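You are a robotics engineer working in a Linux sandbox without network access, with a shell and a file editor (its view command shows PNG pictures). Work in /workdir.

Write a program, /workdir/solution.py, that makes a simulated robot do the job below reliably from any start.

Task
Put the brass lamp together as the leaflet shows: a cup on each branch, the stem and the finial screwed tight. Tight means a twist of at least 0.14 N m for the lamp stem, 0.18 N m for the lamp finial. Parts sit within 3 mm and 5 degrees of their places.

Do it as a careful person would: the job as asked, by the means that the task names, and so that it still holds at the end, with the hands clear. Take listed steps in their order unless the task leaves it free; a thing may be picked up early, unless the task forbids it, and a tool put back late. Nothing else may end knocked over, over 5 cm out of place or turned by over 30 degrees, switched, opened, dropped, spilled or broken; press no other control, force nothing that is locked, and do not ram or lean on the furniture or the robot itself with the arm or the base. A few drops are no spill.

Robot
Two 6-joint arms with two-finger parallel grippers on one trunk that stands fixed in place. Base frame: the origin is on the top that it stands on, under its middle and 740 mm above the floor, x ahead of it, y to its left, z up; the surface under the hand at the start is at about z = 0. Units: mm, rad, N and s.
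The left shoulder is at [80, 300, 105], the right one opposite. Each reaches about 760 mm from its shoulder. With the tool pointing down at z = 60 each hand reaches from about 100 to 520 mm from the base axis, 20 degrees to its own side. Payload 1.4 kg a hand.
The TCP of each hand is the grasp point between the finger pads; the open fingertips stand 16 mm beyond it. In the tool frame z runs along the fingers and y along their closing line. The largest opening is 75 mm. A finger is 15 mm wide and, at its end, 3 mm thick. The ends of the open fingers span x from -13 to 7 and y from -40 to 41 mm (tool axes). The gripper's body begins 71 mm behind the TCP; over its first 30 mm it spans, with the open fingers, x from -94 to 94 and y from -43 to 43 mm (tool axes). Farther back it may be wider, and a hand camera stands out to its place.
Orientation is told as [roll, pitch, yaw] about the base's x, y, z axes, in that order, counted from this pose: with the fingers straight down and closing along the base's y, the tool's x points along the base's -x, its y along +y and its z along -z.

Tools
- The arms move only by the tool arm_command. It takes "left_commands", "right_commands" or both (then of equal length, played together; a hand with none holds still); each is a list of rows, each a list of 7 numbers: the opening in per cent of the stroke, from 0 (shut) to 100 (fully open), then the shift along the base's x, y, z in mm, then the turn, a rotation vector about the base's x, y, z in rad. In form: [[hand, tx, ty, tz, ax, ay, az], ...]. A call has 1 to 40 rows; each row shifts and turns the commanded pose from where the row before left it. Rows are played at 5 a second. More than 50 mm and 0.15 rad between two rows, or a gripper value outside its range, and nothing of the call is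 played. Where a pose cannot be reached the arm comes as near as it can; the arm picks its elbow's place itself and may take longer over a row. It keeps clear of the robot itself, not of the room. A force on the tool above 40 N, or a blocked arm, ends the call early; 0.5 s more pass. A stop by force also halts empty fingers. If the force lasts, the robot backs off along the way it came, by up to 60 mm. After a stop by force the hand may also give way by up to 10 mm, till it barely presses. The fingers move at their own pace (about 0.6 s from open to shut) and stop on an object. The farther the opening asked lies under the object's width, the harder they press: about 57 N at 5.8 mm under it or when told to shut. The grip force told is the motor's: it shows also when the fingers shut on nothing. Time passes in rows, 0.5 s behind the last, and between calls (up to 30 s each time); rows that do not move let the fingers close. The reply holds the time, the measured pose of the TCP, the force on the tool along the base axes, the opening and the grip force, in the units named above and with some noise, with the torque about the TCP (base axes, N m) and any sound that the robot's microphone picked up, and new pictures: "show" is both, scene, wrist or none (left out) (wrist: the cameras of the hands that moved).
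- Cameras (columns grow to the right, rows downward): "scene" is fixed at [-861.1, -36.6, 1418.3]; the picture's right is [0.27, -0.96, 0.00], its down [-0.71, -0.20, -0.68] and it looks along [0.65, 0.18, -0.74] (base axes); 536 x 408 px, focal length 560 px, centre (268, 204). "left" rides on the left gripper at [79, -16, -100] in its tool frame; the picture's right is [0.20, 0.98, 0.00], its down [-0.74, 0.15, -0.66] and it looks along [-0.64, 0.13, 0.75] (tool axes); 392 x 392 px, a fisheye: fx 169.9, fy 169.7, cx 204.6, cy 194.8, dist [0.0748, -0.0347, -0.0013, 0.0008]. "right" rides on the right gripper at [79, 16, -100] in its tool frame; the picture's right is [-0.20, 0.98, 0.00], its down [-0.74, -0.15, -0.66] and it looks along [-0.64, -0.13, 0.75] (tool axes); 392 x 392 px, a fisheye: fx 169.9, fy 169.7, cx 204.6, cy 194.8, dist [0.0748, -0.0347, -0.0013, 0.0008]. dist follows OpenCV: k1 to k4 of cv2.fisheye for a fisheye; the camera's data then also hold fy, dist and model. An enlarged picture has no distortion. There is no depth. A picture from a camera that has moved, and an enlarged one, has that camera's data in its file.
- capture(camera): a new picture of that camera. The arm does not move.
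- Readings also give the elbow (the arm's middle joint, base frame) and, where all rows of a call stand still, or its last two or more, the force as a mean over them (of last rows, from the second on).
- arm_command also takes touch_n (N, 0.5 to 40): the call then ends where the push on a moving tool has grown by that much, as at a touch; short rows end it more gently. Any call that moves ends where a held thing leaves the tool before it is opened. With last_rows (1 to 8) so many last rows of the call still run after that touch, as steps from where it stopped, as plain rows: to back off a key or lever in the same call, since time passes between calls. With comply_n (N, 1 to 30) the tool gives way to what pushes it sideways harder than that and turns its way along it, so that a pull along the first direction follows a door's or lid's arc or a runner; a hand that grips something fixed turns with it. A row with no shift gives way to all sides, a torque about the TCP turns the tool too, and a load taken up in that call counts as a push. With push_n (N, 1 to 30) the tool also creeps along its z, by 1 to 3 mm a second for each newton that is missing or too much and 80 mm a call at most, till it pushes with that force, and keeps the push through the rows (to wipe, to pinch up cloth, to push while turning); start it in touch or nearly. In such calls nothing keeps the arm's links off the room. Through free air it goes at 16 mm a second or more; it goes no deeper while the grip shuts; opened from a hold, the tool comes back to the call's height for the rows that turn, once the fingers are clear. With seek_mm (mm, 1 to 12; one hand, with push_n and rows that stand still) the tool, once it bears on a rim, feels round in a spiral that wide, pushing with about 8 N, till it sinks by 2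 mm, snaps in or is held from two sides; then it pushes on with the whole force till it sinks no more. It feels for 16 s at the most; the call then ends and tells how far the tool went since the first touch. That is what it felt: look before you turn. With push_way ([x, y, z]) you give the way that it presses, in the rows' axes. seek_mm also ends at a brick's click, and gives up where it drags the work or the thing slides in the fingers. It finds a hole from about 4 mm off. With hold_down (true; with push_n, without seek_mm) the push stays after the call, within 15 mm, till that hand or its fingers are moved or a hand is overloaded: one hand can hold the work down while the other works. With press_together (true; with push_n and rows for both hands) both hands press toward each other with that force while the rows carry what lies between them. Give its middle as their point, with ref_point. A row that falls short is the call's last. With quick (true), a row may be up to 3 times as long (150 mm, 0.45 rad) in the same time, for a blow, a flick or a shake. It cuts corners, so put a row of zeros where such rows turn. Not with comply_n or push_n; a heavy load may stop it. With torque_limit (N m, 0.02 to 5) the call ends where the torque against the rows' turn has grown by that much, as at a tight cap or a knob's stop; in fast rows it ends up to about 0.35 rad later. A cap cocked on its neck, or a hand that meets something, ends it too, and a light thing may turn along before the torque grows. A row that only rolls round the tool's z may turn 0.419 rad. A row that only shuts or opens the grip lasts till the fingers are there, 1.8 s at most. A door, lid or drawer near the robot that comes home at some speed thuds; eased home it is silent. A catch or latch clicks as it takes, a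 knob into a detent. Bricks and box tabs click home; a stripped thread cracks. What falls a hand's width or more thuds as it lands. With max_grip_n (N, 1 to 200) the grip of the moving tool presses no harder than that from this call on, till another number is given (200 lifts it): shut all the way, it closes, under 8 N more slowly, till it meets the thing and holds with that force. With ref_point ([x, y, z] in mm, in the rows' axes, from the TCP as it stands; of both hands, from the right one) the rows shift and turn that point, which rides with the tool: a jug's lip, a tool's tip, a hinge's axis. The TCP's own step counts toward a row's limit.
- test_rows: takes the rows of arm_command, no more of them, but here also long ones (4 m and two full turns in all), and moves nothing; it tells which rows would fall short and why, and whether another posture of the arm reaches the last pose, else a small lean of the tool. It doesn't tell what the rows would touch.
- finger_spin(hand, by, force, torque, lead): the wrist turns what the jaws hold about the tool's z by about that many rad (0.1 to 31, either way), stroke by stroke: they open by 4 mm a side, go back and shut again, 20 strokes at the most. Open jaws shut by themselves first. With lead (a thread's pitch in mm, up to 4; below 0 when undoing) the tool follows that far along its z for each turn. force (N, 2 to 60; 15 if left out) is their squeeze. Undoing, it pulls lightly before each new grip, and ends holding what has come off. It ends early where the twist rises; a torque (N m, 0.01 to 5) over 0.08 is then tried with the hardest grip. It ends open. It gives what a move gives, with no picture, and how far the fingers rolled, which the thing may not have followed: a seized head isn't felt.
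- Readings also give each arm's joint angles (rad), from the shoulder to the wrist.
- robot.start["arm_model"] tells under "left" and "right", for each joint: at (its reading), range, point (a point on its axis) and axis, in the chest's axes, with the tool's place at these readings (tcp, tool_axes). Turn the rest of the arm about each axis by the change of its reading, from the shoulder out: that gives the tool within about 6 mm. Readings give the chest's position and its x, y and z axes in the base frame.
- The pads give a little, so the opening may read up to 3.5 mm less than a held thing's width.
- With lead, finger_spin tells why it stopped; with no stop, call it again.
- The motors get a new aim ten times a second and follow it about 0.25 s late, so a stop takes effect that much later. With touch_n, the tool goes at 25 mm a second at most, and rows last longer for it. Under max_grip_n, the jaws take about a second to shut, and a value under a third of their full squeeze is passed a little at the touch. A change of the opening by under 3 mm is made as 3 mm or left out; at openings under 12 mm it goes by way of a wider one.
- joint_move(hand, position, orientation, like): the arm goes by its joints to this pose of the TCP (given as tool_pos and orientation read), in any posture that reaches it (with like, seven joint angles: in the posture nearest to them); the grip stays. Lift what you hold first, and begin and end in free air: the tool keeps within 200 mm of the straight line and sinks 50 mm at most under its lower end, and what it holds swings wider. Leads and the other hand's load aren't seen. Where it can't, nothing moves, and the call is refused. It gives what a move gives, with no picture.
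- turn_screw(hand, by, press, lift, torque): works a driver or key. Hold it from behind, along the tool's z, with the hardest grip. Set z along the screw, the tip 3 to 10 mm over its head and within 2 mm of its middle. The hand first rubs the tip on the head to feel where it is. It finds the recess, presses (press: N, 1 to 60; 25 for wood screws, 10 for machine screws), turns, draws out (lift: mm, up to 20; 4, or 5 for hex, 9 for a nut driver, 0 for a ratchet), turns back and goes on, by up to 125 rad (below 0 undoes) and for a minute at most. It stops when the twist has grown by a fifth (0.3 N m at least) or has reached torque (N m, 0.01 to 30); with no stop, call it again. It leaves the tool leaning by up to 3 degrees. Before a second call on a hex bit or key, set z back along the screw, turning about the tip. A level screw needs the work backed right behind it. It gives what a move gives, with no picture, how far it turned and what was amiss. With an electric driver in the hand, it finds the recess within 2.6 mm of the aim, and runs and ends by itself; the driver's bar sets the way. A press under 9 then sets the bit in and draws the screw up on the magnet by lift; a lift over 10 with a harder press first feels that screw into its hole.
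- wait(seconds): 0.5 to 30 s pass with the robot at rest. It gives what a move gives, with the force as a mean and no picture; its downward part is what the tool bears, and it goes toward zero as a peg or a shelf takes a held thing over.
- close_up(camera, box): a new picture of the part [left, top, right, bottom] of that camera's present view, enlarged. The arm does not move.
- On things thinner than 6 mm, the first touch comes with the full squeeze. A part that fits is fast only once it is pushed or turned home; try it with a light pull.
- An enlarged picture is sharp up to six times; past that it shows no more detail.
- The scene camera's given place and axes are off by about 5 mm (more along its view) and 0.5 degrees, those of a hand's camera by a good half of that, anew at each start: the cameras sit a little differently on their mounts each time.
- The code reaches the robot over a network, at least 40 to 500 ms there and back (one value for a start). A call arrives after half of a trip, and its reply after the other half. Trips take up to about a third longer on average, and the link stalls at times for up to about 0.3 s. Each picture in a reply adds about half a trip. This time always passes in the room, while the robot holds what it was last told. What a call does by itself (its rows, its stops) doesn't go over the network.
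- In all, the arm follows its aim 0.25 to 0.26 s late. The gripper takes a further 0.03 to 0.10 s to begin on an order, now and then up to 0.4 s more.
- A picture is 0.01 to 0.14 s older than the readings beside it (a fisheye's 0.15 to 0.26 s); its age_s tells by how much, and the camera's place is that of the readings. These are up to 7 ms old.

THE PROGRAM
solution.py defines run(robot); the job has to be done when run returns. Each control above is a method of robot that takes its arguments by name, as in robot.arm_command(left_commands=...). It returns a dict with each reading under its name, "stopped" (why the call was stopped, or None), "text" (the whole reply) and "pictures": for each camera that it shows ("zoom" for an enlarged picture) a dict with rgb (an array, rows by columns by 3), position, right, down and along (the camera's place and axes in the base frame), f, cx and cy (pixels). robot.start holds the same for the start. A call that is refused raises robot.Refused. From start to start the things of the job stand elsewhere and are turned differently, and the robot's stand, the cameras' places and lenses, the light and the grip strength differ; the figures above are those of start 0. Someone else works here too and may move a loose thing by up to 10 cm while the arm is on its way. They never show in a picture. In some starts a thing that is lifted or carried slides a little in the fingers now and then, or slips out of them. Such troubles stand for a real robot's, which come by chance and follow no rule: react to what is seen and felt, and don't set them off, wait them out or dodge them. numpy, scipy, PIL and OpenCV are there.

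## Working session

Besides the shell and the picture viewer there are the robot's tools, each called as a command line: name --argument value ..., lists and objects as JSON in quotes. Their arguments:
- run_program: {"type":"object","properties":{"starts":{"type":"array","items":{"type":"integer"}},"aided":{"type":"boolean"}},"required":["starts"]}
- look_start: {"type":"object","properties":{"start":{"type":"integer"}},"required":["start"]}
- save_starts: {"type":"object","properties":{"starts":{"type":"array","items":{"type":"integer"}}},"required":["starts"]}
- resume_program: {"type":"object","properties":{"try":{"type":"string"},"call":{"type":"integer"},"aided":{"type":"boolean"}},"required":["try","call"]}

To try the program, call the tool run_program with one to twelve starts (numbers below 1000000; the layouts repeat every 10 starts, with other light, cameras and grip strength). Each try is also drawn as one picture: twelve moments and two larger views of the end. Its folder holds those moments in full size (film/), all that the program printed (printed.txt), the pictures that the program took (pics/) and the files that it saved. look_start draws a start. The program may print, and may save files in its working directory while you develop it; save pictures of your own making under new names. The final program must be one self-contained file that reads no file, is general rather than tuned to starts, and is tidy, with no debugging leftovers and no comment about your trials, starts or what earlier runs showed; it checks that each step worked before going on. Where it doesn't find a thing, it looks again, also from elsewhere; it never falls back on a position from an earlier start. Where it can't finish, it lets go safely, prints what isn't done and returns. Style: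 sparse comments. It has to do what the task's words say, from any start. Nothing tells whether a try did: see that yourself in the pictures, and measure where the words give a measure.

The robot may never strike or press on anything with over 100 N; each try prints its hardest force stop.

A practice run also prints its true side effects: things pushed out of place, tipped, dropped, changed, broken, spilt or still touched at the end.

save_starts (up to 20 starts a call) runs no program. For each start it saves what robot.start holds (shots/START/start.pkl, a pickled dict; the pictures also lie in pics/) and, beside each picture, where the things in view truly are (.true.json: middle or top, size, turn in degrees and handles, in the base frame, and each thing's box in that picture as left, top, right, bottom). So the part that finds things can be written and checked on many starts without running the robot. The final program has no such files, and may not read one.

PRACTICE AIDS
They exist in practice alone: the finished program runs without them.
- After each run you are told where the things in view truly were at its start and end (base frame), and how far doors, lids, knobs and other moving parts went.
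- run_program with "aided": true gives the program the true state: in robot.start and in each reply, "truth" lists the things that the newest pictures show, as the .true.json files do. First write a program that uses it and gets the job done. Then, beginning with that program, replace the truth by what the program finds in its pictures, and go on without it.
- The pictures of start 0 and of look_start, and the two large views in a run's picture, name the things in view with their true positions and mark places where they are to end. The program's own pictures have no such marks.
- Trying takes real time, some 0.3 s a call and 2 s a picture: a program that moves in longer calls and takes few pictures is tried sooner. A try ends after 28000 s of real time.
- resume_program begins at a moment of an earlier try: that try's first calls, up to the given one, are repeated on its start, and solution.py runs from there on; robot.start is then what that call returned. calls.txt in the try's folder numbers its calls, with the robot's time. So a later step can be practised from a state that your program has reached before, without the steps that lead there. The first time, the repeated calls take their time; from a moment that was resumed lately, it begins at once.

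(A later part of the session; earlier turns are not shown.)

```bash
cd /workdir; cat src/d_body.py src/e_belief.py src/f_arm.py
```

```text
# ---------------------------------------------------------------- the robot's build

SIDES = {'left': 1, 'right': -1}
DOWN = np.diag([-1., 1., -1.])
LOW = np.array([-2.583, -1.536, .26, -1.536, .33, -2.059])
HIGH = np.array([2.583, 2.059, 3.054, 1.536, 2.81, 2.059])
AXES = (2, 1, 1, 1, 0, 2)
ZEROS = np.array([0, 0, 1, 1, 1, 0]) * np.pi / 2
LINKS = np.array([(0, 0, 0), (20, 0, 0), (0, 0, 264), (245, 0, 60), (0, 0, -74), (0, 0, 0)])
TOOL = pose(DOWN, (-44, 0, -166.3))
STROKE = 75.


def chain(base, q):
    """The frames of the six links and the tool, for any array of joint angles."""
    q = np.asarray(q, float) - ZEROS
    c, s, T, frames = np.cos(q), np.sin(q), base, []
    for k, axis in enumerate(AXES):
        step = np.zeros(q.shape[:-1] + (4, 4))
        i, j = (axis + 1) % 3, (axis + 2) % 3
        step[..., axis, axis] = step[..., 3, 3] = 1
        step[..., i, i] = step[..., j, j] = c[..., k]
        step[..., j, i], step[..., i, j], step[..., :3, 3] = s[..., k], -s[..., k], LINKS[k]
        frames.append(T := T @ step)
    return np.stack(frames + [T @ TOOL], -3)


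def solve(base, T):
    """Joint angles for any array of tool poses; nan where out of reach."""
    W = inv(base) @ T @ inv(TOOL)
    x, y, z = np.moveaxis(W[..., :3, 3], -1, 0)
    turn = np.arctan2(y, x)
    c, s = np.cos(turn)[..., None], np.sin(turn)[..., None]
    ahead, aside = c * W[..., 0, :3] + s * W[..., 1, :3], c * W[..., 1, :3] - s * W[..., 0, :3]
    pitch = np.arctan2(ahead[..., 2], W[..., 2, 2])
    u, v = np.hypot(x, y) - 20 + 74 * np.sin(pitch), z + 74 * np.cos(pitch)
    forearm = np.hypot(245, 60)
    k = (u * u + v * v - 264 ** 2 - forearm ** 2) / (2 * 264 * forearm)
    bend = np.arccos(np.where(np.abs(k) < 1, k, np.nan))
    q1 = np.arctan2(u, v) - np.arctan2(forearm * np.sin(bend), 264 + forearm * k)
    q2 = bend + np.arctan2(60, 245)
    return np.stack([turn, q1, q2, pitch + np.pi - q1 - q2, np.arccos(np.clip(aside[..., 2], -1, 1)),
                     np.arctan2(aside[..., 0], aside[..., 1])], -1)


def leeway(q):
    """How far the joints are from their stops."""
    return np.nan_to_num(np.minimum(q - LOW, HIGH - q).min(-1), nan=-9)


def beads(a, b, radius, gap=None):
    """A row of balls (x, y, z, radius) from a to b."""
    n = int(np.ceil(norm(np.subtract(b, a)) / (gap or radius))) + 1
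    return np.c_[np.linspace(a, b, n), np.full(n, radius)]


def finger_balls():
    rows = []
    for z in (14.5, 12, 9, 5.5, 1.5, -3, -8, -14, -21, -29, -38, -50):
        r = np.interp(z, (-52, -10, 16), (10.5, 3.3, 1.5))
        back = np.interp(z, (-50, -40, -28, -10, 16), (-92, -53, -37, -20, 2.5))
        y = .04 * (16 - z) + r
        rows.append(beads((7.3 - r, y, z), (min(back + r, 7.3 - r), y, z), r, 1.5 * r + .5))
    return np.vstack(rows)


FINGER = finger_balls()
PALM = np.vstack([beads((-84, y, -71), (-2, y, -71), 12, 14) for y in (-30, -15, 0, 15, 30)]
                 + [beads((-44, 0, -100), (-44, 0, -165), 32, 22), beads((-80, -10, -92), (-80, 10, -92), 16)])
LIMBS = {0: beads((0, 0, -90), (12, 0, 0), 45, 30),
         1: np.vstack([beads((0, 0, 50), (0, 0, 220), 35, 28), beads((0, -14, 264), (0, 14, 264), 44)]),
         2: np.vstack([beads((20, 0, 55), (190, 0, 60), 34, 28), beads((245, -10, 60), (245, 10, 60), 38)]),
         3: np.vstack([beads((50, 0, -74), (66, 0, -74), 37), beads((20, 0, -25), (50, 0, -45), 30)])}
MAST = np.vstack([beads((0, 0, 10), (-5, 0, 50), 56), beads((-5, 0, 85), (-155, 0, 560), 30, 24), beads((-155, 0, 560), (-155, 0, 720), 40)])


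def hand_balls(opening, eye):
    """The fingers, the palm and the camera on its stalk, in the tool's frame."""
    finger = FINGER + [0, opening / 2, 0, 0]
    stalk = np.array([-10, 0, -114, 8]) + np.arange(9)[:, None] / 8 * np.r_[eye + [16, 0, 107], 0]
    stalk[-1, 3] = 17
    return np.vstack([finger, finger * [1, -1, 1, 1], PALM, stalk])


def moved(T, balls):
    """Balls carried by any array of poses."""
    centres = balls[:, :3] @ np.swapaxes(T[..., :3, :3], -1, -2) + T[..., None, :3, 3]
    return np.concatenate([centres, np.broadcast_to(balls[:, 3:], centres.shape[:-1] + (1,))], -1)


class Balls:
    """Balls as something that blocks the view."""

    def __init__(self, balls):
        self.balls = balls

    def hides(self, eye, points):
        c, d = self.balls[:, :3] - eye, points - eye
        length = norm(d)[:, None]
        along = np.clip(unit(d) @ c.T, 0, length)
        miss = (c * c).sum(1) - 2 * along * (unit(d) @ c.T) + along ** 2
        return ((miss < self.balls[:, 3] ** 2) & (along < length) & (norm(c) > self.balls[:, 3] + 12)).any(1)
# ---------------------------------------------------------------- what is believed about poses

class Belief:
    """One Kalman filter over the poses of things, of the cameras and the arms' errors."""

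    def __init__(self):
        self.P, self.members = np.zeros((0, 0)), []

    def add(self, member, cov):
        n = len(self.P)
        self.members.append(member)
        self.P = np.pad(self.P, (0, len(cov)))
        self.P[n:, n:] = cov
        return slice(n, len(self.P))

    def relative(self, a, b):
        """The pose of b in a (None: the table's frame) and its Jacobian."""
        if a is None:
            return b.T, adjoint(inv(b.T)) @ b.jacobian()
        return inv(a.T) @ b.T, adjoint(inv(b.T)) @ (b.jacobian() - a.jacobian())

    def expect(self, a, b):
        T, H = self.relative(a, b)
        return T, H @ self.P @ H.T

    def absorb(self, a, b, best, info, noise):
        """Takes in a fit whose most likely pose, under the expectation widened by noise, is best."""
        total = np.zeros(len(self.P))
        for _ in range(3):
            T, H = self.relative(a, b)
            S = H @ self.P @ H.T + noise
            K = self.P @ H.T @ np.linalg.inv(S)
            step = K @ (untwist(inv(T) @ best) + H @ total) - total
            total += step
            for member in self.members:
                member.nudge(step[member.index])
        self.P -= K @ (S - np.linalg.inv(np.linalg.inv(S) + info)) @ K.T
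        self.P = (self.P + self.P.T) / 2

    def measure(self, a, b, seen, info):
        noise = spread(.02, .02)
        T, S = self.expect(a, b)
        d = np.linalg.solve(np.linalg.inv(S + noise) + info, info @ untwist(inv(T) @ seen))
        self.absorb(a, b, T @ twist(d), info, noise)


class Frame:
    """An uncertain pose, fixed to a parent frame or to the table."""

    def __init__(self, belief, parent, local, cov):
        self.belief, self.parent, self.local = belief, parent, local
        self.index = belief.add(self, cov)

    @property
    def T(self):
        return self.parent.T @ self.local if self.parent else self.local

    def nudge(self, d):
        self.local = self.local @ twist(d)

    def jacobian(self):
        J = self.parent.jacobian() if self.parent else np.zeros((6, len(self.belief.P)))
        J[:, self.index] += adjoint(self.T)
        return J

    def loosen(self, cov):
        self.belief.P[self.index, self.index] += cov

    def reset(self, parent, local, cov):
        self.parent, self.local = parent, local
        self.belief.P[self.index] = self.belief.P[:, self.index] = 0
        self.loosen(cov)

    def attach(self, parent, cov):
        """Stays where it is, but rides on parent from now on."""
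        self.local, H = self.belief.relative(parent, self)
        self.parent, P = parent, self.belief.P
        P[self.index] = H @ P
        P[:, self.index] = P @ H.T
        self.loosen(cov)
# ---------------------------------------------------------------- an arm

WANDER = np.array([.07, .06, .06, .1, .1, .1]) * DEG


class Arm:
    """Readings, commands and the errors between the read and the true pose of one arm."""

    def __init__(self, robot, belief, side):
        self.robot, self.belief, self.side = robot, belief, side
        self.told_base = shift(60, 300 * SIDES[side], 105)
        self.base = Frame(belief, None, self.told_base, spread((10, 5, 4), (.5, .7, .4)))
        self.errors = np.zeros(18)
        self.errors[9:11] = .5 * DEG
        sizes = np.r_[.4, .6, .6, 3.5, 2, 2.5, 0, .25, .2, .3, .35, .2] * DEG
        self.index = belief.add(self, np.diag(np.r_[sizes, WANDER] ** 2))
        self.q, self.held, self.load, self.calibrated = None, None, 0., False
        self.note(robot.start)
        self.aim, self.opening = self.read.copy(), self.width
        self.view = View(robot.start['pictures'][side])
        self.mount = inv(self.read) @ self.view.T
        self.camera = Frame(belief, self, self.mount, spread(2.5, .4))

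    def nudge(self, d):
        self.errors += d

    def weight(self, frames):
        """The torque of the hand's weight and its load about each joint (N m)."""
        mass = np.array([-44, 0, -90, 1.]) + self.load * np.array([0, 0, 0, 1])
        lever = frames[..., 6:, :3, :] @ mass - mass[3] * frames[..., :6, :3, 3]
        axes = np.stack([frames[..., k, :3, axis] for k, axis in enumerate(AXES)], -2)
        return (np.cross(lever, [0, 0, -.01]) * axes).sum(-1)

    def loosen(self, factor):
        part = slice(self.index.stop - 6, self.index.stop)
        self.belief.P[part, part] += factor * np.diag(WANDER ** 2)

    def offsets(self, q):
        e = self.errors
        return e[:6] + e[6:12] * self.weight(chain(self.told_base, q)) + e[12:]

    def frames(self, q):
        """The true frames of the links at the joint readings q."""
        return chain(self.base.T, q + self.offsets(q))

    def joints(self, T):
        """The joint readings at which the tool truly has the pose T."""
        true = solve(self.base.T, T)
        return true - self.offsets(true - self.errors[:6])

    @property
    def T(self):
        return self.frames(self.q)[6]

    def jacobian(self):
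        frames = self.frames(self.q)
        axes = np.array([frames[k, :3, axis] for k, axis in enumerate(AXES)])
        screws = np.c_[np.cross(frames[:6, :3, 3], axes), axes].T
        J = self.base.jacobian()
        J[:, self.index] = np.c_[screws, screws * self.weight(frames), screws]
        return J

    def balls(self, q, opening):
        """The hand and the links as balls, for any array of joint readings."""
        frames = self.frames(q)
        hand = moved(frames[..., 6, :, :], hand_balls(opening, self.mount[:3, 3]))
        return np.concatenate([hand] + [moved(frames[..., k, :, :], b) for k, b in LIMBS.items()], -2)

    def set_read(self, T):
        q = solve(self.told_base, T)
        if np.isnan(q).any():
            return
        if self.q is not None:
            travel = np.abs(q - self.q)
            keep = np.exp(-travel / .3 - norm(travel) / 2)
            P, part = self.belief.P, slice(self.index.stop - 6, self.index.stop)
            self.errors[12:] *= keep
            P[part] *= keep[:, None]
            P[:, part] *= keep
            P[part, part] += np.diag(WANDER ** 2 * (1 - keep ** 2))
        self.read, self.q = T, q

    def note(self, reply):
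        reading = {key[len(self.side) + 1:]: value for key, value in reply.items() if key.startswith(self.side + '_')}
        self.set_read(pose(Rotation.from_euler('xyz', reading['orientation']).as_matrix() @ DOWN, reading['tool_pos']))
        self.width, self.squeeze = reading['grip_width'], reading['gripper_force']
        self.force = np.array(reading.get('mean force', reading['contact_force']))
        self.torque = np.array(reading['wrist_torque'])

    def play(self, poses, rest=0, trust=.5, **options):
        """Commands the read poses, a row each; tells why the call was stopped, if it was."""
        poses = list(poses) or [self.aim]
        poses += poses[-1:] * rest
        for first in range(0, len(poses), 40):
            rows, last = [], self.aim
            for T in poses[first:first + 40]:
                step = np.r_[T[:3, 3] - last[:3, 3], rotvec(T[:3, :3] @ last[:3, :3].T)]
                rows.append([float(np.clip(100 * self.opening / STROKE, 0, 100))] + step.tolist())
                last = T
            self.reply = self.robot.arm_command(**{self.side + '_commands': rows}, **options)
            self.note(self.reply)
            self.aim = last
            if self.reply['stopped']:
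                self.aim = self.read.copy()
                return self.reply['stopped']
        lag = untwist(inv(self.aim) @ self.read)
        self.aim = self.aim @ twist(lag * trust * np.repeat([1, .5], 3))

    def follow(self, path, mm=40., rad=.12, **options):
        """Runs through joint readings along straight joint moves, easing in and out."""
        path = np.vstack([solve(self.told_base, self.aim), path])
        if np.isnan(path[0]).any():
            path[0] = self.q
        dense = densify(path, .01)
        T = chain(self.told_base, dense)[:, 6]
        turn = norm(Rotation.from_matrix(T[1:, :3, :3] @ T[:-1, :3, :3].transpose(0, 2, 1)).as_rotvec())
        cost = np.max([norm(np.diff(T[:, :3, 3], axis=0)) / mm, turn / rad, np.abs(np.diff(dense, axis=0)).max(1) / .15], 0)
        length = np.r_[0, np.cumsum(cost + 1e-9)]
        ramp = np.arange(1, int(length[-1]) + 3.)
        pace = np.minimum(1, .4 * np.minimum(ramp, ramp[::-1]))
        while pace.sum() < length[-1]:
            pace = np.insert(pace, len(pace) // 2, 1.)
        marks = np.cumsum(pace) / pace.sum() * length[-1]
        q = np.array([np.interp(marks, length, column) for column in dense.T]).T
        return self.play(chain(self.told_base, q)[:, 6], **options)

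    def glide(self, *goals, mm=8., rad=.05, **options):
        """Moves the tool along straight lines through true poses."""
        q = self.joints(np.array(goals))
        if leeway(q).min() < -.02:
            return 'out of reach'
        poses = [self.aim]
        for goal in chain(self.told_base, q)[:, 6]:
            start = poses[-1]
            d = untwist(inv(start) @ goal)
            n = int(np.ceil(max(norm(d[:3]) / mm, norm(d[3:]) / rad, 1e-3)))
            poses += [start @ twist(d * k / n) for k in range(1, n + 1)]
        return self.play(poses[1:], **options)

    def grip(self, opening, **options):
        self.opening = opening
        return self.play([], trust=0, **options)

    def hold(self, thing):
        self.held, self.load, self.held_width = thing, MASS[thing.kind] if thing else 0., self.width

    def still_holds(self):
        return self.width > max(1.5, .4 * self.held_width)


def densify(path, step):
    counts = np.ceil(np.abs(np.diff(path, axis=0)).max(1) / step + 1e-9).astype(int)
    return np.vstack([path[:1]] + [np.linspace(a, b, n + 1)[1:] for a, b, n in zip(path, path[1:], counts)])
```

```bash
cd /workdir; cat src/g_world.py src/h_moves.py
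```

```text
# ---------------------------------------------------------------- the room

SURFACE = {kind: shape.surface(3. if shape.radius > 100 else 2.) for kind, shape in SHAPES.items()}
LEAFLET_POINTS = LEAFLET.surface(7.)
TREES = {kind: cKDTree(points) for kind, points in SURFACE.items()}
CARGO = {kind: np.pad(shape.surface(5.), ((0, 0), (0, 1))) for kind, shape in SHAPES.items()}


def about(shape, T, cov):
    """A covariance of moves about a shape's middle along the table's axes, as one of its twists."""
    A = adjoint(inv(T) @ shift(*apply(T, shape.middle)))
    return A @ cov @ A.T


class Thing(Frame):
    def __init__(self, belief, kind, T, cov):
        super().__init__(belief, None, T, cov)
        self.kind, self.seat, self.seats = kind, None, {}
        self.propped, self.moves, self.trust = False, 0, 1.

    @property
    def shape(self):
        return SHAPES[self.kind]

    @property
    def middle(self):
        return apply(self.T, self.shape.middle)

    def freedom(self, mm, degrees):
        """The covariance of a small move; a thing on the table stays on it."""
        flat = not (self.parent or self.propped)
        return about(self.shape, self.T, spread(mm * np.array([1, 1, .02 ** flat]), degrees * np.array([.02 ** flat, .02 ** flat, 1])))


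class World:
    def __init__(self, robot):
        self.robot, self.belief = robot, Belief()
        self.arms = {side: Arm(robot, self.belief, side) for side in SIDES}
        self.view = View(robot.start['pictures']['scene'])
        self.camera = Frame(self.belief, None, self.view.T, spread((5, 5, 9), .55))
        self.table = Frame(self.belief, None, np.eye(4), spread(0, 0))
        self.things, self.rng = [], np.random.default_rng(1)
        self.foot = self.leaflet = self.wall = self.edges = self.last_seen = None

    @property
    def props(self):
        return [apply(self.leaflet.T, LEAFLET_POINTS)] if self.leaflet else []

    @property
    def planes(self):
        return [np.r_[-self.wall.T[:3, 0], self.wall.T[:3, 0] @ self.wall.T[:3, 3]]] if self.wall else []

    @property
    def focus(self):
        return self.foot.middle if self.foot else np.mean([t.middle for t in self.things] + [[350, 0, 60]], 0)

    def other(self, arm):
        return next(a for a in self.arms.values() if a is not arm)

    def forget(self, thing):
        """Drops a thing that is not where it was believed to be."""
        self.things.remove(thing)
        self.last_seen = thing.middle
        if thing.seat:
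            thing.seat.part, thing.seat.done = None, False

    def margin(self, points):
        """How far points lie inside the table's edge."""
        return -(points[..., :2] @ self.edges[:, :2].T + self.edges[:, 2]).max(-1)

    def enlarge(self, arm, points, border=.12):
        """A close-up of these points from an arm's camera or (None) the scene's."""
        eye = arm or self
        box = eye.view.box_for(apply(inv(eye.camera.T), points), border)
        reply = self.robot.close_up(camera=arm.side if arm else 'scene', box=box.tolist())
        view = View(reply['pictures']['zoom'])
        if arm:
            arm.set_read(view.T @ inv(arm.mount))
        return view

    def blockers(self, camera, thing):
        """What may stand between a camera and a thing."""
        back, eye = inv(camera.T), camera.T[:3, 3]
        ray = unit(thing.middle - eye)
        others = [(t.shape, back @ t.T) for t in self.things if t is not thing
                  and norm(np.cross(t.middle - eye, ray)) < t.shape.radius + thing.shape.radius]
        balls = np.vstack([arm.balls(arm.q, arm.width) for arm in self.arms.values()])
        near = norm(np.cross(balls[:, :3] - eye, ray)) < balls[:, 3] + thing.shape.radius
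        return others + [(Balls(balls[near] + [0, 0, 0, .7]), back)]

    def study(self, arm, view, thing, least=.42):
        """Fits a thing in a picture and takes the fit in, if it is good."""
        camera = (arm or self).camera
        others = self.blockers(camera, thing)
        for again in (False, True):
            prior, cov = self.belief.expect(camera, thing)
            sight = np.r_[inv(prior)[:3, 3], 0, 0, 0]
            noise = spread(.12, .15) + np.outer(sight, sight) * (.003 if arm else .006) ** 2
            found = fit(view, thing.shape, prior, cov + noise, others)
            d = untwist(inv(prior) @ found.T)
            found.surprise = np.sqrt(d @ np.linalg.solve(cov + noise, d))
            found.good = found.quality > least
            trace('study', self, arm, view, thing, prior, found)
            if again or not found.good or found.surprise < 3.5:
                break
            for mover in {arm, thing.parent} & set(self.arms.values()):
                mover.loosen(found.surprise ** 2 / 4)
            thing.loosen(thing.freedom(.1 * found.surprise, .15 * found.surprise))
        if found.good:
            self.belief.absorb(camera, thing, found.T, found.info, noise)
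        return found

    def outline(self, arm, thing):
        """Points that enclose a thing, wherever it may be."""
        _, cov = self.belief.expect((arm or self).camera, thing)
        doubt = 2 * np.sqrt(np.diag(cov)[:3].max())
        hull = thing.shape.hull
        return apply(thing.T, hull + doubt * unit(hull - thing.shape.middle))

    def look(self, arm, *things, points=None):
        view = self.enlarge(arm, np.vstack([self.outline(arm, t) for t in things]) if points is None else points)
        return [self.study(arm, view, t).good for t in things]


class Space:
    """Tells how far an arm, with what it holds, stays clear of the rest."""

    def __init__(self, world, arm, without=(), extra=()):
        self.arm, self.planes = arm, world.planes
        things = [t for t in world.things if t not in without and t is not arm.held]
        self.parts = cKDTree(np.vstack([apply(t.T, SURFACE[t.kind]) for t in things] + list(extra) + [[0, 0, -999]]))
        self.props = cKDTree(np.vstack(world.props + [[0, 0, -999]]))
        other = world.other(arm)
        self.balls = MAST if other in without else np.vstack([other.balls(other.q, other.width), MAST])

    def gap(self, balls, far=30.):
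        """The clearance of any array of sets of balls, up to far."""
        centres, radii = balls[..., :3], balls[..., 3]
        gaps = np.minimum(centres[..., 2] - radii + 1.5, far)
        for plane in self.planes:
            gaps = np.minimum(gaps, centres @ plane[:3] + plane[3] - radii)
        for group in (radii < 6, radii >= 6):
            if group.any():
                reach = radii[group].max() + far
                for tree, doubt in ((self.parts, 0), (self.props, 4)):
                    d = tree.query(centres[group], distance_upper_bound=reach + doubt)[0]
                    gaps[group] = np.minimum(gaps[group], d - radii[group] - doubt)
        flat = centres.reshape(-1, 3)
        low, high = flat.min(0) - 50 - far, flat.max(0) + 50 + far
        near = self.balls[((self.balls[:, :3] + self.balls[:, 3:] > low) & (self.balls[:, :3] - self.balls[:, 3:] < high)).all(1)]
        if len(near):
            d = cdist(flat, near[:, :3]) - near[:, 3]
            gaps = np.minimum(gaps, d.min(1).reshape(radii.shape) - radii - 8)
        return gaps.min(-1)

    def clearance(self, q, opening, cargo=None, far=30.):
        """The clearance at joint readings q; cargo are balls in the tool's frame."""
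        arm, q = self.arm, np.atleast_2d(q)
        frames = arm.frames(q)
        hand = hand_balls(opening, arm.mount[:3, 3])
        balls = moved(frames[:, 6], hand if cargo is None else np.vstack([hand, cargo]))
        limbs = {k: moved(frames[:, k], b) for k, b in LIMBS.items()}
        gaps = self.gap(np.concatenate([balls, limbs[1], limbs[2], limbs[3]], 1), far)
        coarse = np.concatenate([balls[:, :2 * len(FINGER):7], balls[:, 2 * len(FINGER):len(hand)], balls[:, len(hand)::9]], 1)
        coarse = coarse[:, coarse[0, :, 3] < 30]
        own = np.concatenate([limbs[0], limbs[1], limbs[2][:, :-2]], 1)
        d = norm(coarse[:, :, None, :3] - own[:, None, :, :3]) - coarse[:, :, None, 3] - own[:, None, :, 3]
        return np.minimum(gaps, 4 * (d.min((1, 2)) - 5))


def cargo_of(thing, grip):
    return moved(grip, CARGO[thing.kind])


def find_path(space, start, goal, opening, cargo, margin=14.):
    """A list of joint readings from start to goal that keeps clear, or None."""
    ends = np.array([start, goal])
    tight = np.minimum(space.clearance(ends, opening, cargo) - .5, margin)

    def height(q):
        balls = moved(space.arm.frames(q)[:, 6], hand_balls(opening, space.arm.mount[:3, 3]))
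        return (balls[..., 2] - balls[..., 3]).min(1)

    low = height(ends) - 2

    def free(a, b):
        q = densify(np.array([a, b]), .035)
        away = np.abs(q[:, None] - ends).max(2)
        need = np.minimum((tight + 40 * np.maximum(away - .03, 0)).min(1), margin)
        if (height(q) < np.minimum((low + 170 * np.maximum(away - .12, 0)).min(1), 62)).any():
            return False
        return all((space.clearance(q[k::3], opening, cargo, margin) >= need[k::3]).all() for k in range(min(3, len(q))))

    def shorten(path):
        k = 0
        while k < len(path) - 2:
            far = next((j for j in range(len(path) - 1, k + 1, -1) if free(path[k], path[j])), k + 1)
            path, k = path[:k + 1] + path[far:], k + 1
        return path

    if free(start, goal):
        return [start, goal]
    for back, up in ((.15, .1), (.3, .25), (.55, .45)):
        lifted = np.clip(ends + [0, -back, back - up, up * .5, 0, 0], LOW + .05, HIGH - .05)
        if free(start, lifted[0]) and free(lifted[1], goal) and free(*lifted):
            return shorten([start, *lifted, goal])
    rng = np.random.default_rng(0)
    trees = [[[start]], [[goal]]]
    for n in range(260):
        grown, other = trees[n % 2], trees[1 - n % 2]
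        aim = ends[rng.integers(2)] + rng.normal(size=6) * [.5, .4, .4, .6, .5, .7] * rng.uniform(.2, 1.5) - [0, .2, 0, 0, 0, 0]
        aim = np.clip(aim, LOW + .05, HIGH - .05)
        branch = min(grown, key=lambda b: norm(b[-1] - aim))
        aim = branch[-1] + (aim - branch[-1]) * min(1, rng.uniform(.2, .8) / norm(aim - branch[-1]))
        if free(branch[-1], aim):
            grown.append(branch + [aim])
            mate = min(other, key=lambda b: norm(b[-1] - aim))
            if free(aim, mate[-1]):
                path = grown[-1] + mate[::-1]
                return shorten(path[::-1] if n % 2 else path)
# ---------------------------------------------------------------- moving about

class Trouble(Exception):
    """A step did not work."""


class Replan(Exception):
    """Things are not as they were when the step was planned."""


def travel(world, arm, goal, without=(), **options):
    """Takes the arm to the joint readings goal on a free path."""
    cargo = cargo_of(arm.held, arm.held.local) if arm.held else None
    path = find_path(Space(world, arm, without), arm.q, goal, max(arm.opening, arm.width), cargo)
    if path is None:
        raise Trouble('no free path')
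    stopped = arm.follow(path[1:], rest=1, **options)
    if stopped:
        raise Trouble(stopped)


def viewpoints(world, arm, target, distance, margin):
    """Joint readings from which the camera sees the target past the fingers."""
    rng, poses = world.rng, []
    for _ in range(200):
        R = rz(heading(target - arm.base.T[:3, 3]) + rng.normal() * .7) @ ry(-rng.uniform(0, 1.2)) @ rz(rng.uniform(-1.9, 1.9)) @ DOWN
        ray = unit([rng.uniform(-.4, .15), rng.uniform(-.3, .3), 1])
        poses.append(pose(R, target - R @ (arm.mount[:3, 3] + ray * rng.uniform(*distance))))
    q = arm.joints(np.array(poses))
    q = q[leeway(q) > .08]
    balls = arm.balls(q, arm.opening)[:, :2 * len(FINGER) + len(PALM) + 9]
    q = q[(balls[..., 2] - balls[..., 3]).min(1) > 55 + margin]
    return q[Space(world, arm).clearance(q, arm.opening, far=margin + 5) > margin] if len(q) else q


def go_to_any(world, arm, choices):
    for q in choices[:4]:
        try:
            travel(world, arm, q)
            return True
        except Trouble:
            pass
    return False


def calibrate(world, arm):
    """Looks at the foot from varied postures to learn the arm's errors."""
    seen, good = [arm.q], 0
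    for _ in range(16):
        q = viewpoints(world, arm, world.foot.middle, *(((200, 330), 45) if good < 2 else ((170, 300), 25)))
        if len(q) and go_to_any(world, arm, q[np.argsort(.45 * norm(q - arm.q) - cdist(q, seen).min(1))]):
            seen.append(arm.q)
            good += world.look(arm, world.foot)[0]
        if good == 10:
            break
    if good < 4:
        raise Trouble('the hand camera does not see the foot')
    arm.calibrated = True


def park(world, arm):
    """Folds an arm up where it is out of the way."""
    q = np.array([(a, *rest, np.pi / 2, 0) for a in np.arange(-120, 121, 15) * DEG for rest in ((-.5, 1.75, 1.3), (-.75, 1.9, 1.45))])
    q = q[Space(world, arm).clearance(q, arm.opening, far=45) > 40]
    balls = arm.balls(q, arm.opening)
    busy = np.array([world.focus, world.other(arm).base.T[:3, 3] / 3 + [150, 0, 0]])
    room = norm(balls[:, :, None, :2] - busy[:, :2]).min((1, 2))
    sights = world.focus + world.rng.normal(size=(60, 3)) * [70, 70, 40]
    cost = [Balls(b).hides(world.camera.T[:3, 3], sights).mean() for b in balls] - np.minimum(room, 300) / 200 + .3 * np.abs(q[:, 0])
    if len(q) and np.abs(arm.q - q[np.argmin(cost)]).max() > .1:
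        go_to_any(world, arm, q[np.argsort(cost)])


def make_room(world, arm, *places):
    """Parks the other arm if it is near these places."""
    other = world.other(arm)
    way = np.vstack([beads(arm.base.T[:3, 3], p, 50) for p in places])
    if cdist(other.balls(other.q, other.width)[:2 * len(FINGER) + len(PALM), :2], way[:, :2]).min() < 200:
        park(world, other)


def settle(arm, goal, tolerance=.5, tries=4):
    """Brings the tool to the true pose goal in short, slow steps."""
    for _ in range(tries):
        stopped = arm.glide(goal, mm=2.5, rad=.03, trust=.7)
        miss = norm(arm.T[:3, 3] - goal[:3, 3])
        if stopped or miss < tolerance:
            break
    return miss
```

```bash
cd /workdir; cat src/i_grasps.py src/j_handle.py
```

```text
# ---------------------------------------------------------------- choosing grasps

# where a part may be pinched: point, closing line, width, merit
PINCHES = dict(
    branch=[((0, 0, 39), EY, 5.6, 6), ((21, 0, 39), EY, 5.6, 2), ((76.3, 0, 27), EY, 5.6, -2), ((76.3, 0, 26), EX, 7.4, -3),
            ((0, 0, 20), EX, 13.7, -2), ((21, 0, 39.3), EZ, 7.4, -2), ((59, 0, 11.8), EZ, 7.3, -2)]
    + [((76.3, 0, 43.5), rz(a * DEG) @ EX, 7.1, -7) for a in range(0, 180, 30)],
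    cup=[((0, 0, 28.5), EY, 45.5, 4), ((0, 0, 3), EY, 23.8, -6)],
    dish=[((0, 0, 6), EY, 59, 4)],
    spacer=[((0, 0, 11), EY, 35.6, 4), ((11, 0, 11), EZ, 22, -3)],
    bowl=[((0, 0, 16), EY, 22, 4)],
    stem=[((0, 0, 46), EY, 29, 4), ((0, 0, 74), EY, 27.8, 0), ((0, 0, 6), EY, 32, -4), ((0, 0, 100), EY, 7, -9)],
    finial=[((0, 0, 8), EY, 26, 4), ((0, 0, 32), EY, 23.6, 1), ((0, 0, 29), EZ, 58, -7)],
)
# where on the pads: point in the tool's frame, merit
PADS = (((1, 0, 4), 2), ((3, 0, 9), 1), ((4.5, 0, 12.5), -1), ((4.8, 0, 14.3), -4))
SPINS = np.array([pose(rz(a)) for a in np.arange(0, 360, 10) * DEG])
SKEWS = np.array([-12, 12, -24, 24]) * DEG
PLAY = 16.


class Grasps:
    """Tool poses G in a part's frame that pinch it."""

    def __init__(self, kind, G, width, merit):
        self.kind, self.G, self.width, self.merit = kind, np.array(G), np.array(width), np.array(merit)

    def only(self, which):
        return Grasps(self.kind, self.G[which], self.width[which], self.merit[which])


def grasps_of(kind):
    rows, tree = [], TREES[kind]
    for point, closing, width, merit in PINCHES[kind]:
        balls = hand_balls(width + 7, np.array([79, 0, -100]))
        for line in (closing, -closing) if kind == 'branch' or closing is EZ else (closing,):
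            for a in np.arange(0, 360, 10) * DEG:
                ahead = rot(line * a) @ (EX if closing is EZ else EZ)
                R = np.c_[np.cross(line, ahead), line, ahead]
                shown = R[:, 0] @ (SHAPES[kind].middle - point) > 15
                for pad, bonus in PADS:
                    G = pose(R, point - R @ pad)
                    b = moved(G, balls)
                    if (tree.query(b[:, :3], distance_upper_bound=40)[0] - b[:, 3]).min() > 2.5:
                        rows.append((G, width, merit + bonus + 1.5 * shown))
    return Grasps(kind, *zip(*rows))


GRASPS = {kind: grasps_of(kind) for kind in PINCHES}


def backed(T, distance):
    """Tool poses drawn back from a part, between straight up and along the fingers."""
    up = EZ - T[..., :3, 1] * T[..., 2:3, 1]
    B = T.copy()
    B[..., :3, 3] += distance * unit(.8 * up - T[..., :3, 2])
    return B


def raised(T, height):
    return shift(z=height) @ T


class Stop:
    """The ways an arm can come to a part at the pose T with open fingers, and lift it by rise.

    tools[g, s] is grasp g in its variant s: spun about a round part, or askew on one that will turn into line."""

    def __init__(self, space, grasps, T, rise, askew=False):
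        self.space, self.arm, self.grasps, self.T, self.rise = space, space.arm, grasps, T, rise
        kind = grasps.kind
        if kind != 'branch':
            T = T @ pose(rz(heading(T[2, :2]))) @ SPINS
        tools = T.reshape(-1, 4, 4) @ grasps.G[:, None]
        turns = [np.zeros(3)]
        if askew and (kind == 'branch' or kind in ('stem', 'finial') and abs(self.T[2, 2]) < .5):
            turns += [a * axis for a in SKEWS for axis in ([EZ, self.T[:3, 0]] if kind == 'branch' else [EZ])]
        self.skew = np.repeat(norm(np.array(turns)), tools.shape[1])
        pinch = tools[..., :3, :] @ [3, 0, 9, 1]
        tools = np.array([pose(rot(turn)) @ tools for turn in turns])
        tools[..., :3, 3] += pinch - tools[..., :3, :] @ [3, 0, 9, 1]
        tools = np.concatenate(tools, 1)
        self.tools, self.hope, self.known = tools, np.full(tools.shape[:2], -np.inf), {}
        may = np.nonzero((tools[..., 2, :] @ [-44, 0, -120, 1] > 36) & (tools[..., 2, 3] > 2))
        room = np.full(len(may[0]), 9.)
        for way in (lambda t: raised(t, rise), lambda t: backed(t, 30), lambda t: t):
            may, room = tuple(k[room > .05] for k in may), room[room > .05]
            q = solve(self.arm.base.T, way(tools[may])) - self.arm.errors[:6]
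            room = np.minimum(room, leeway(q))
        self.hope[may] = np.where(room > .05, 16 * np.minimum(room, .25) - 8 * np.abs(tools[may][:, 2, 1]) - 1.5 * np.abs(q[:, 4] - 1.57)
                                  - .6 * np.abs(q[:, 5]) - 18 * self.skew[may[1]], -np.inf)

    def opening(self, g, s):
        return min(self.grasps.width[g] + PLAY + 30 * self.skew[s], STROKE)

    def gap(self, g, s):
        if (g, s) not in self.known:
            T, opening = self.tools[g, s], self.opening(g, s)
            way = np.array([T, backed(T, 10), backed(T, 30), raised(T, self.rise)])
            balls = moved(inv(self.T) @ way[:3], hand_balls(opening, self.arm.mount[:3, 3]))
            gap = (TREES[self.grasps.kind].query(balls[..., :3], distance_upper_bound=30)[0] - balls[..., 3]).min() * 1.5
            for part in (way[:1], way[2:]):
                if gap > 2.5:
                    q = self.arm.joints(part)
                    gap = min(gap, self.space.clearance(q, opening, far=10).min()) if leeway(q).min() > .03 else 0
            self.known[g, s] = gap
        return self.known[g, s]

    def best(self, g, least=-np.inf):
        """The score and the variant that suit grasp g best."""
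        top, variant = least, None
        for s in np.argsort(-self.hope[g])[:24]:
            if self.hope[g, s] + 7 <= top + .5 or self.hope[g, s] == -np.inf:
                break
            gap = self.gap(g, s)
            if gap > 2.5 and self.hope[g, s] + .7 * gap > top:
                top, variant = self.hope[g, s] + .7 * gap, s
        return top, variant


class InHand:
    """Stands for the first stop when the thing is held already."""

    def __init__(self, arm):
        self.arm, self.hope = arm, np.zeros((1, 1))
        self.grasps = Grasps(arm.held.kind, [inv(arm.held.local)], [arm.width], [6])

    def best(self, g, least):
        return 7, 0


class Anywhere:
    """Stands for a second stop that any grasp suits."""
    hope = np.zeros((1, 1))

    def best(self, g, least):
        return 0, 0


ANYWHERE = Anywhere()


class Leg:
    """One carry: the grasp g that serves best at both stops, with its variants i and j."""

    def __init__(self, first, second, least=-20.):
        self.first, self.second, self.arm, self.score, self.g = first, second, first.arm, least, None
        merit = first.grasps.merit
        onward = second.hope.max(1) + 0 * merit
        hope = merit + first.hope.max(1) + onward
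        for g in np.argsort(-hope):
            if hope[g] + 14 <= self.score + 1:
                break
            a, i = first.best(g, self.score - merit[g] - onward[g] - 7)
            if i is not None:
                b, j = second.best(g, self.score - merit[g] - a)
                if j is not None:
                    self.score, self.g, self.i, self.j = merit[g] + a + b, g, i, j

    def __bool__(self):
        return self.g is not None
# ---------------------------------------------------------------- picking up and fitting

class Seat:
    """Where a part goes: on host at local, entered from depth above; a thread bites at the height bite."""

    def __init__(self, kind, host, local, depth=0., bite=0.):
        self.kind, self.host, self.local, self.depth, self.bite = kind, host, local, depth, bite
        self.part, self.done = None, False

    @property
    def T(self):
        return self.host.T @ self.local

    def offset(self, thing):
        """A part's sideways offset, its height and its tilt (with its turn, for a branch)."""
        D = inv(self.T) @ thing.T
        return norm(D[:2, 3]), D[2, 3], norm(rotvec(D)) if self.kind == 'branch' else angle(D[:3, 2], EZ)

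    def holds(self, thing, height=0.):
        aside, above, tilt = self.offset(thing)
        return aside < 2.5 and -2.5 < above < height + 2 and tilt < 4.5 * DEG


def must(stopped):
    if stopped:
        raise Trouble(stopped)


def sight(world, arm, thing):
    """Looks for a thing where it should be, then a little farther round."""
    if world.look(arm, thing)[0]:
        return True
    thing.loosen(thing.freedom(4, 7))
    return world.look(arm, thing)[0] or world.look(None, thing)[0]


def approach(world, arm, thing, tool, opening):
    """Brings the open fingers round a thing; the tool's pose follows what is seen on the way."""
    planned, relative = thing.T, inv(thing.T) @ tool
    arm.opening = opening
    far = arm.joints(np.array([backed(tool, 70), backed(tool, 50)]))
    stages = (70, 30, 12) if leeway(far).min() > .04 and Space(world, arm).clearance(far, opening).min() > 8 else (30, 12)
    travel(world, arm, arm.joints(backed(tool, stages[0])))
    for distance in stages:
        if distance != stages[0]:
            must(arm.glide(backed(thing.T @ relative, distance), rest=1))
        if not (sight(world, arm, thing) if distance == stages[0] else world.look(arm, thing)[0] or sight(world, arm, thing)):
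            world.forget(thing)
            raise Trouble(f'the {thing.kind} is not where it was')
        if norm(apply(thing.T, thing.shape.hull) - apply(planned, thing.shape.hull)).max() > 7:
            raise Replan
    must(arm.glide(thing.T @ relative, mm=4))
    settle(arm, thing.T @ relative, .9, 2)


def pick(world, leg, thing):
    arm, stop, g = leg.arm, leg.first, leg.g
    approach(world, arm, thing, stop.tools[g, leg.i], stop.opening(g, leg.i))
    arm.grip(0, rest=3)
    trace('gripped', thing.kind, stop.grasps.width[g], arm.width, arm.squeeze)
    if not max(stop.grasps.width[g] - 6, 1.5) < arm.width < stop.grasps.width[g] + 4:
        arm.grip(stop.opening(g, leg.i), rest=3)
        arm.glide(backed(arm.T, 30))
        thing.loosen(thing.freedom(3, 5))
        raise Trouble(f'missed the {thing.kind}')
    askew = stop.skew[leg.i] / DEG
    thing.reset(arm, inv(stop.grasps.G[g]), spread(1.2 + .12 * askew, 2 + .25 * askew))
    thing.moves += 1
    arm.hold(thing)
    must(arm.glide(raised(arm.T, 25), mm=6, rest=1))
    check_hold(world, arm)
    trace('in hand', untwist(stop.grasps.G[g] @ thing.local) / [1, 1, 1, DEG, DEG, DEG], arm.width, arm.force)


def check_hold(world, arm):
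    """Sees how the held thing sits in the fingers now."""
    if not arm.still_holds():
        raise Trouble(f'lost the {arm.held.kind}')
    arm.held.loosen(spread(.3, 1.))
    if not sight(world, arm, arm.held):
        arm.held.loosen(spread(6, 18))
        if not sight(world, arm, arm.held):
            raise Trouble(f'cannot see how the {arm.held.kind} is held')


def over(T, arm, near):
    """The tool's pose that holds the thing at the pose T, a round one spun so that the tool is like near."""
    thing = arm.held
    if thing.kind != 'branch':
        R = T[:3, :3].T @ near[:3, :3] @ thing.local[:3, :3]
        T = T @ pose(rz(np.arctan2(R[1, 0] - R[0, 1], R[0, 0] + R[1, 1])))
    return T @ inv(thing.local)


def bring(world, arm, seat, near):
    """Carries the held thing to just above its seat; returns the tool's pose by the thing's height."""
    def goal(height):
        return over(raised(seat.T, height), arm, near)

    def usable(*heights):
        q = arm.joints(np.array([goal(h) for h in heights]))
        if leeway(q).min() < .01 or Space(world, arm).clearance(q, arm.width + 8).min() < .5:
            raise Replan

    usable(0, seat.depth + 16)
    travel(world, arm, arm.joints(goal(seat.depth + 16)))
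    check_hold(world, arm)
    usable(0, seat.depth + 16)
    return goal


def line_up(world, arm, seat, goal):
    thing, host = arm.held, seat.host
    mouth = apply(seat.T, 22 * np.r_[np.eye(3), -np.eye(3)] + [0, 0, seat.depth])
    world.foot.loosen(world.foot.freedom(.3, .3))
    if not (world.look(arm, host)[0] | world.look(None, host)[0]):
        world.foot.loosen(world.foot.freedom(4, 4))
        world.look(None, world.foot)
        world.look(arm, host)
    for height in (6, 3):
        settle(arm, goal(seat.depth + height), .8, 2)
        points = np.vstack([mouth, apply(thing.T, thing.shape.hull)])
        world.look(None, thing, host, points=points)
        if not world.look(arm, thing, host, points=points)[0]:
            check_hold(world, arm)
    settle(arm, goal(seat.depth + 2), .45)
    trace('lined up', np.round(seat.offset(thing), 2))


def work_down(arm, seat, goal, height, press):
    """Lowers the held thing to a height; where it catches, it is eased round in small circles."""
    for radius in (0, 1.2, 2.2, 3.2):
        T = goal(height - press - radius)
        way = [shift(radius * np.cos(a), radius * np.sin(a)) @ T for a in np.arange(20 if radius else 0) * np.pi / 5]
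        must(arm.glide(*way, T, mm=1.5 if height > seat.depth - 8 else 3, trust=0, rest=2))
        trace('lowered', height, radius, np.round(seat.offset(arm.held), 2), arm.force, arm.torque)
        if seat.offset(arm.held)[1] < height + 1.3:
            return True
    return False


def let_go(arm, away=30):
    opening = min(arm.width + PLAY - 2, STROKE)
    arm.grip(opening, rest=2)
    arm.hold(None)
    if arm.glide(backed(arm.T, away), rest=1):
        arm.glide(raised(arm.T, 12), rest=1)


def insert(world, arm, seat, near):
    """Fits the held thing on its seat, lets go and sees that it sits there."""
    thing, goal = arm.held, bring(world, arm, seat, near)
    for _ in range(3):
        line_up(world, arm, seat, goal)
        if work_down(arm, seat, goal, seat.depth - 4, 2) and work_down(arm, seat, goal, seat.bite, 1.5):
            break
        must(arm.glide(goal(seat.depth + 12), mm=3, rest=1))
        arm.loosen(6)
        check_hold(world, arm)
    else:
        raise Trouble(f'the {thing.kind} does not go home')
    spun = inv(seat.T) @ thing.T
    thing.reset(seat.host, seat.local @ pose(rz(heading(spun[:3, 0]) * (thing.kind != 'branch')), (0, 0, seat.bite)),
                spread((.5, .5, 1.5), (1, 1, 1)))
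    thing.seat, seat.part = seat, thing
    let_go(arm)
    seen = sight(world, arm, thing)
    trace('placed', thing.kind, seen, np.round(seat.offset(thing), 2))
    if not seen:
        world.forget(thing)
        raise Trouble(f'the {thing.kind} did not stay on')
    world.look(None, thing)
    if not seat.holds(thing, seat.bite):
        thing.seat = seat.part = None
        raise Trouble(f'the {thing.kind} does not sit right')


def put_down(world, arm, T, near):
    thing, seat = arm.held, Seat(arm.held.kind, world.table, T)
    goal = bring(world, arm, seat, near)
    settle(arm, goal(5), .8, 2)
    world.look(arm, thing)
    must(arm.glide(goal(-1.5), mm=1.5, trust=0, rest=2))
    lying = goal(0) @ thing.local
    thing.propped = False
    thing.reset(None, lying, spread(.1, .1))
    thing.loosen(thing.freedom(1.5, 3))
    let_go(arm)
    if not sight(world, arm, thing):
        world.forget(thing)
        raise Trouble(f'the {thing.kind} did not stay where it was put')


def stroke_grasp(world, arm, thing):
    """The grasp that can be swung farthest round a thing: its score, the tool's first pose, the width and the arc."""
    stop = Stop(Space(world, arm, [thing, world.other(arm)]), GRASPS[thing.kind], thing.seat.T, 4)
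    hope = stop.grasps.merit + .8 * np.minimum((stop.hope > -np.inf).sum(1), 14)
    best = (-np.inf, None, 0, 0)
    for g in np.argsort(-hope)[:60]:
        if hope[g] <= best[0]:
            break
        free = [stop.hope[g, s] > -np.inf and stop.gap(g, s) > 3.5 for s in range(36)]
        n, s = max((next((n for n in range(14) if not free[s - n]), 14), s) for s in range(36))
        if n > 3 and stop.grasps.merit[g] + .8 * n > best[0]:
            best = (stop.grasps.merit[g] + .8 * n, stop.tools[g, s], stop.grasps.width[g], (n - 1) * 10 * DEG)
    return best


def screw(world, arm, thing, tool, width, arc):
    """Turns a thing down its thread, stroke by stroke, until it twice stops the hand with the full twist."""
    seat, opening, stops = thing.seat, width + PLAY - 2, 0
    limit = TIGHT[thing.kind] + .08
    make_room(world, arm, thing.middle)
    start = inv(seat.T) @ tool
    approach(world, arm, thing, raised(tool, seat.offset(thing)[1]), opening)

    def turned(a, down=0.):
        return seat.T @ pose(rz(-a), (0, 0, max(seat.offset(thing)[1], 0) - down)) @ start

    for _ in range(int(5.5 * 2 * np.pi / arc)):
        settle(arm, turned(0), .6, 2)
        arm.grip(0, rest=3)
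        if abs(arm.width - width + 1) > 5:
            raise Trouble(f'missed the {thing.kind}')
        angles = np.linspace(0, arc, int(arc / (.04 if stops else .09)) + 2)[1:]
        before = arm.torque[2]
        stopped = arm.glide(*[turned(a, .4 + .3 * a) for a in angles], rad=.12, trust=0, rest=1, torque_limit=limit)
        went = np.clip(-heading((inv(seat.T) @ arm.T @ inv(start))[:3, 0]), 0, arc)
        trace('stroke', round(went / DEG), stopped, before, arm.torque, arm.width, np.round(seat.offset(thing), 2))
        arm.grip(opening, rest=2)
        thing.nudge(np.array([0, 0, -min(PITCH * went / (2 * np.pi), max(seat.offset(thing)[1], 0)), 0, 0, 0]))
        thing.loosen(spread((.1, .1, .3), .2))
        world.foot.loosen(world.foot.freedom(*((1.5, 2) if stopped else (.4, .4))))
        world.look(None, thing, world.foot)
        world.look(arm, thing)
        stops = stops + 1 if stopped and 'torque' in stopped and (went < .5 or not stops) else 0
        if stops >= 2 and seat.holds(thing, -.7):
            let_go(arm)
            return
        if stops > 3:
            break
        must(arm.glide(*[turned(a) for a in np.linspace(went, 0, int(went / .13) + 2)[1:]], mm=12, rad=.14, rest=1))
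    let_go(arm)
    raise Trouble(f'the {thing.kind} does not get tight')
```

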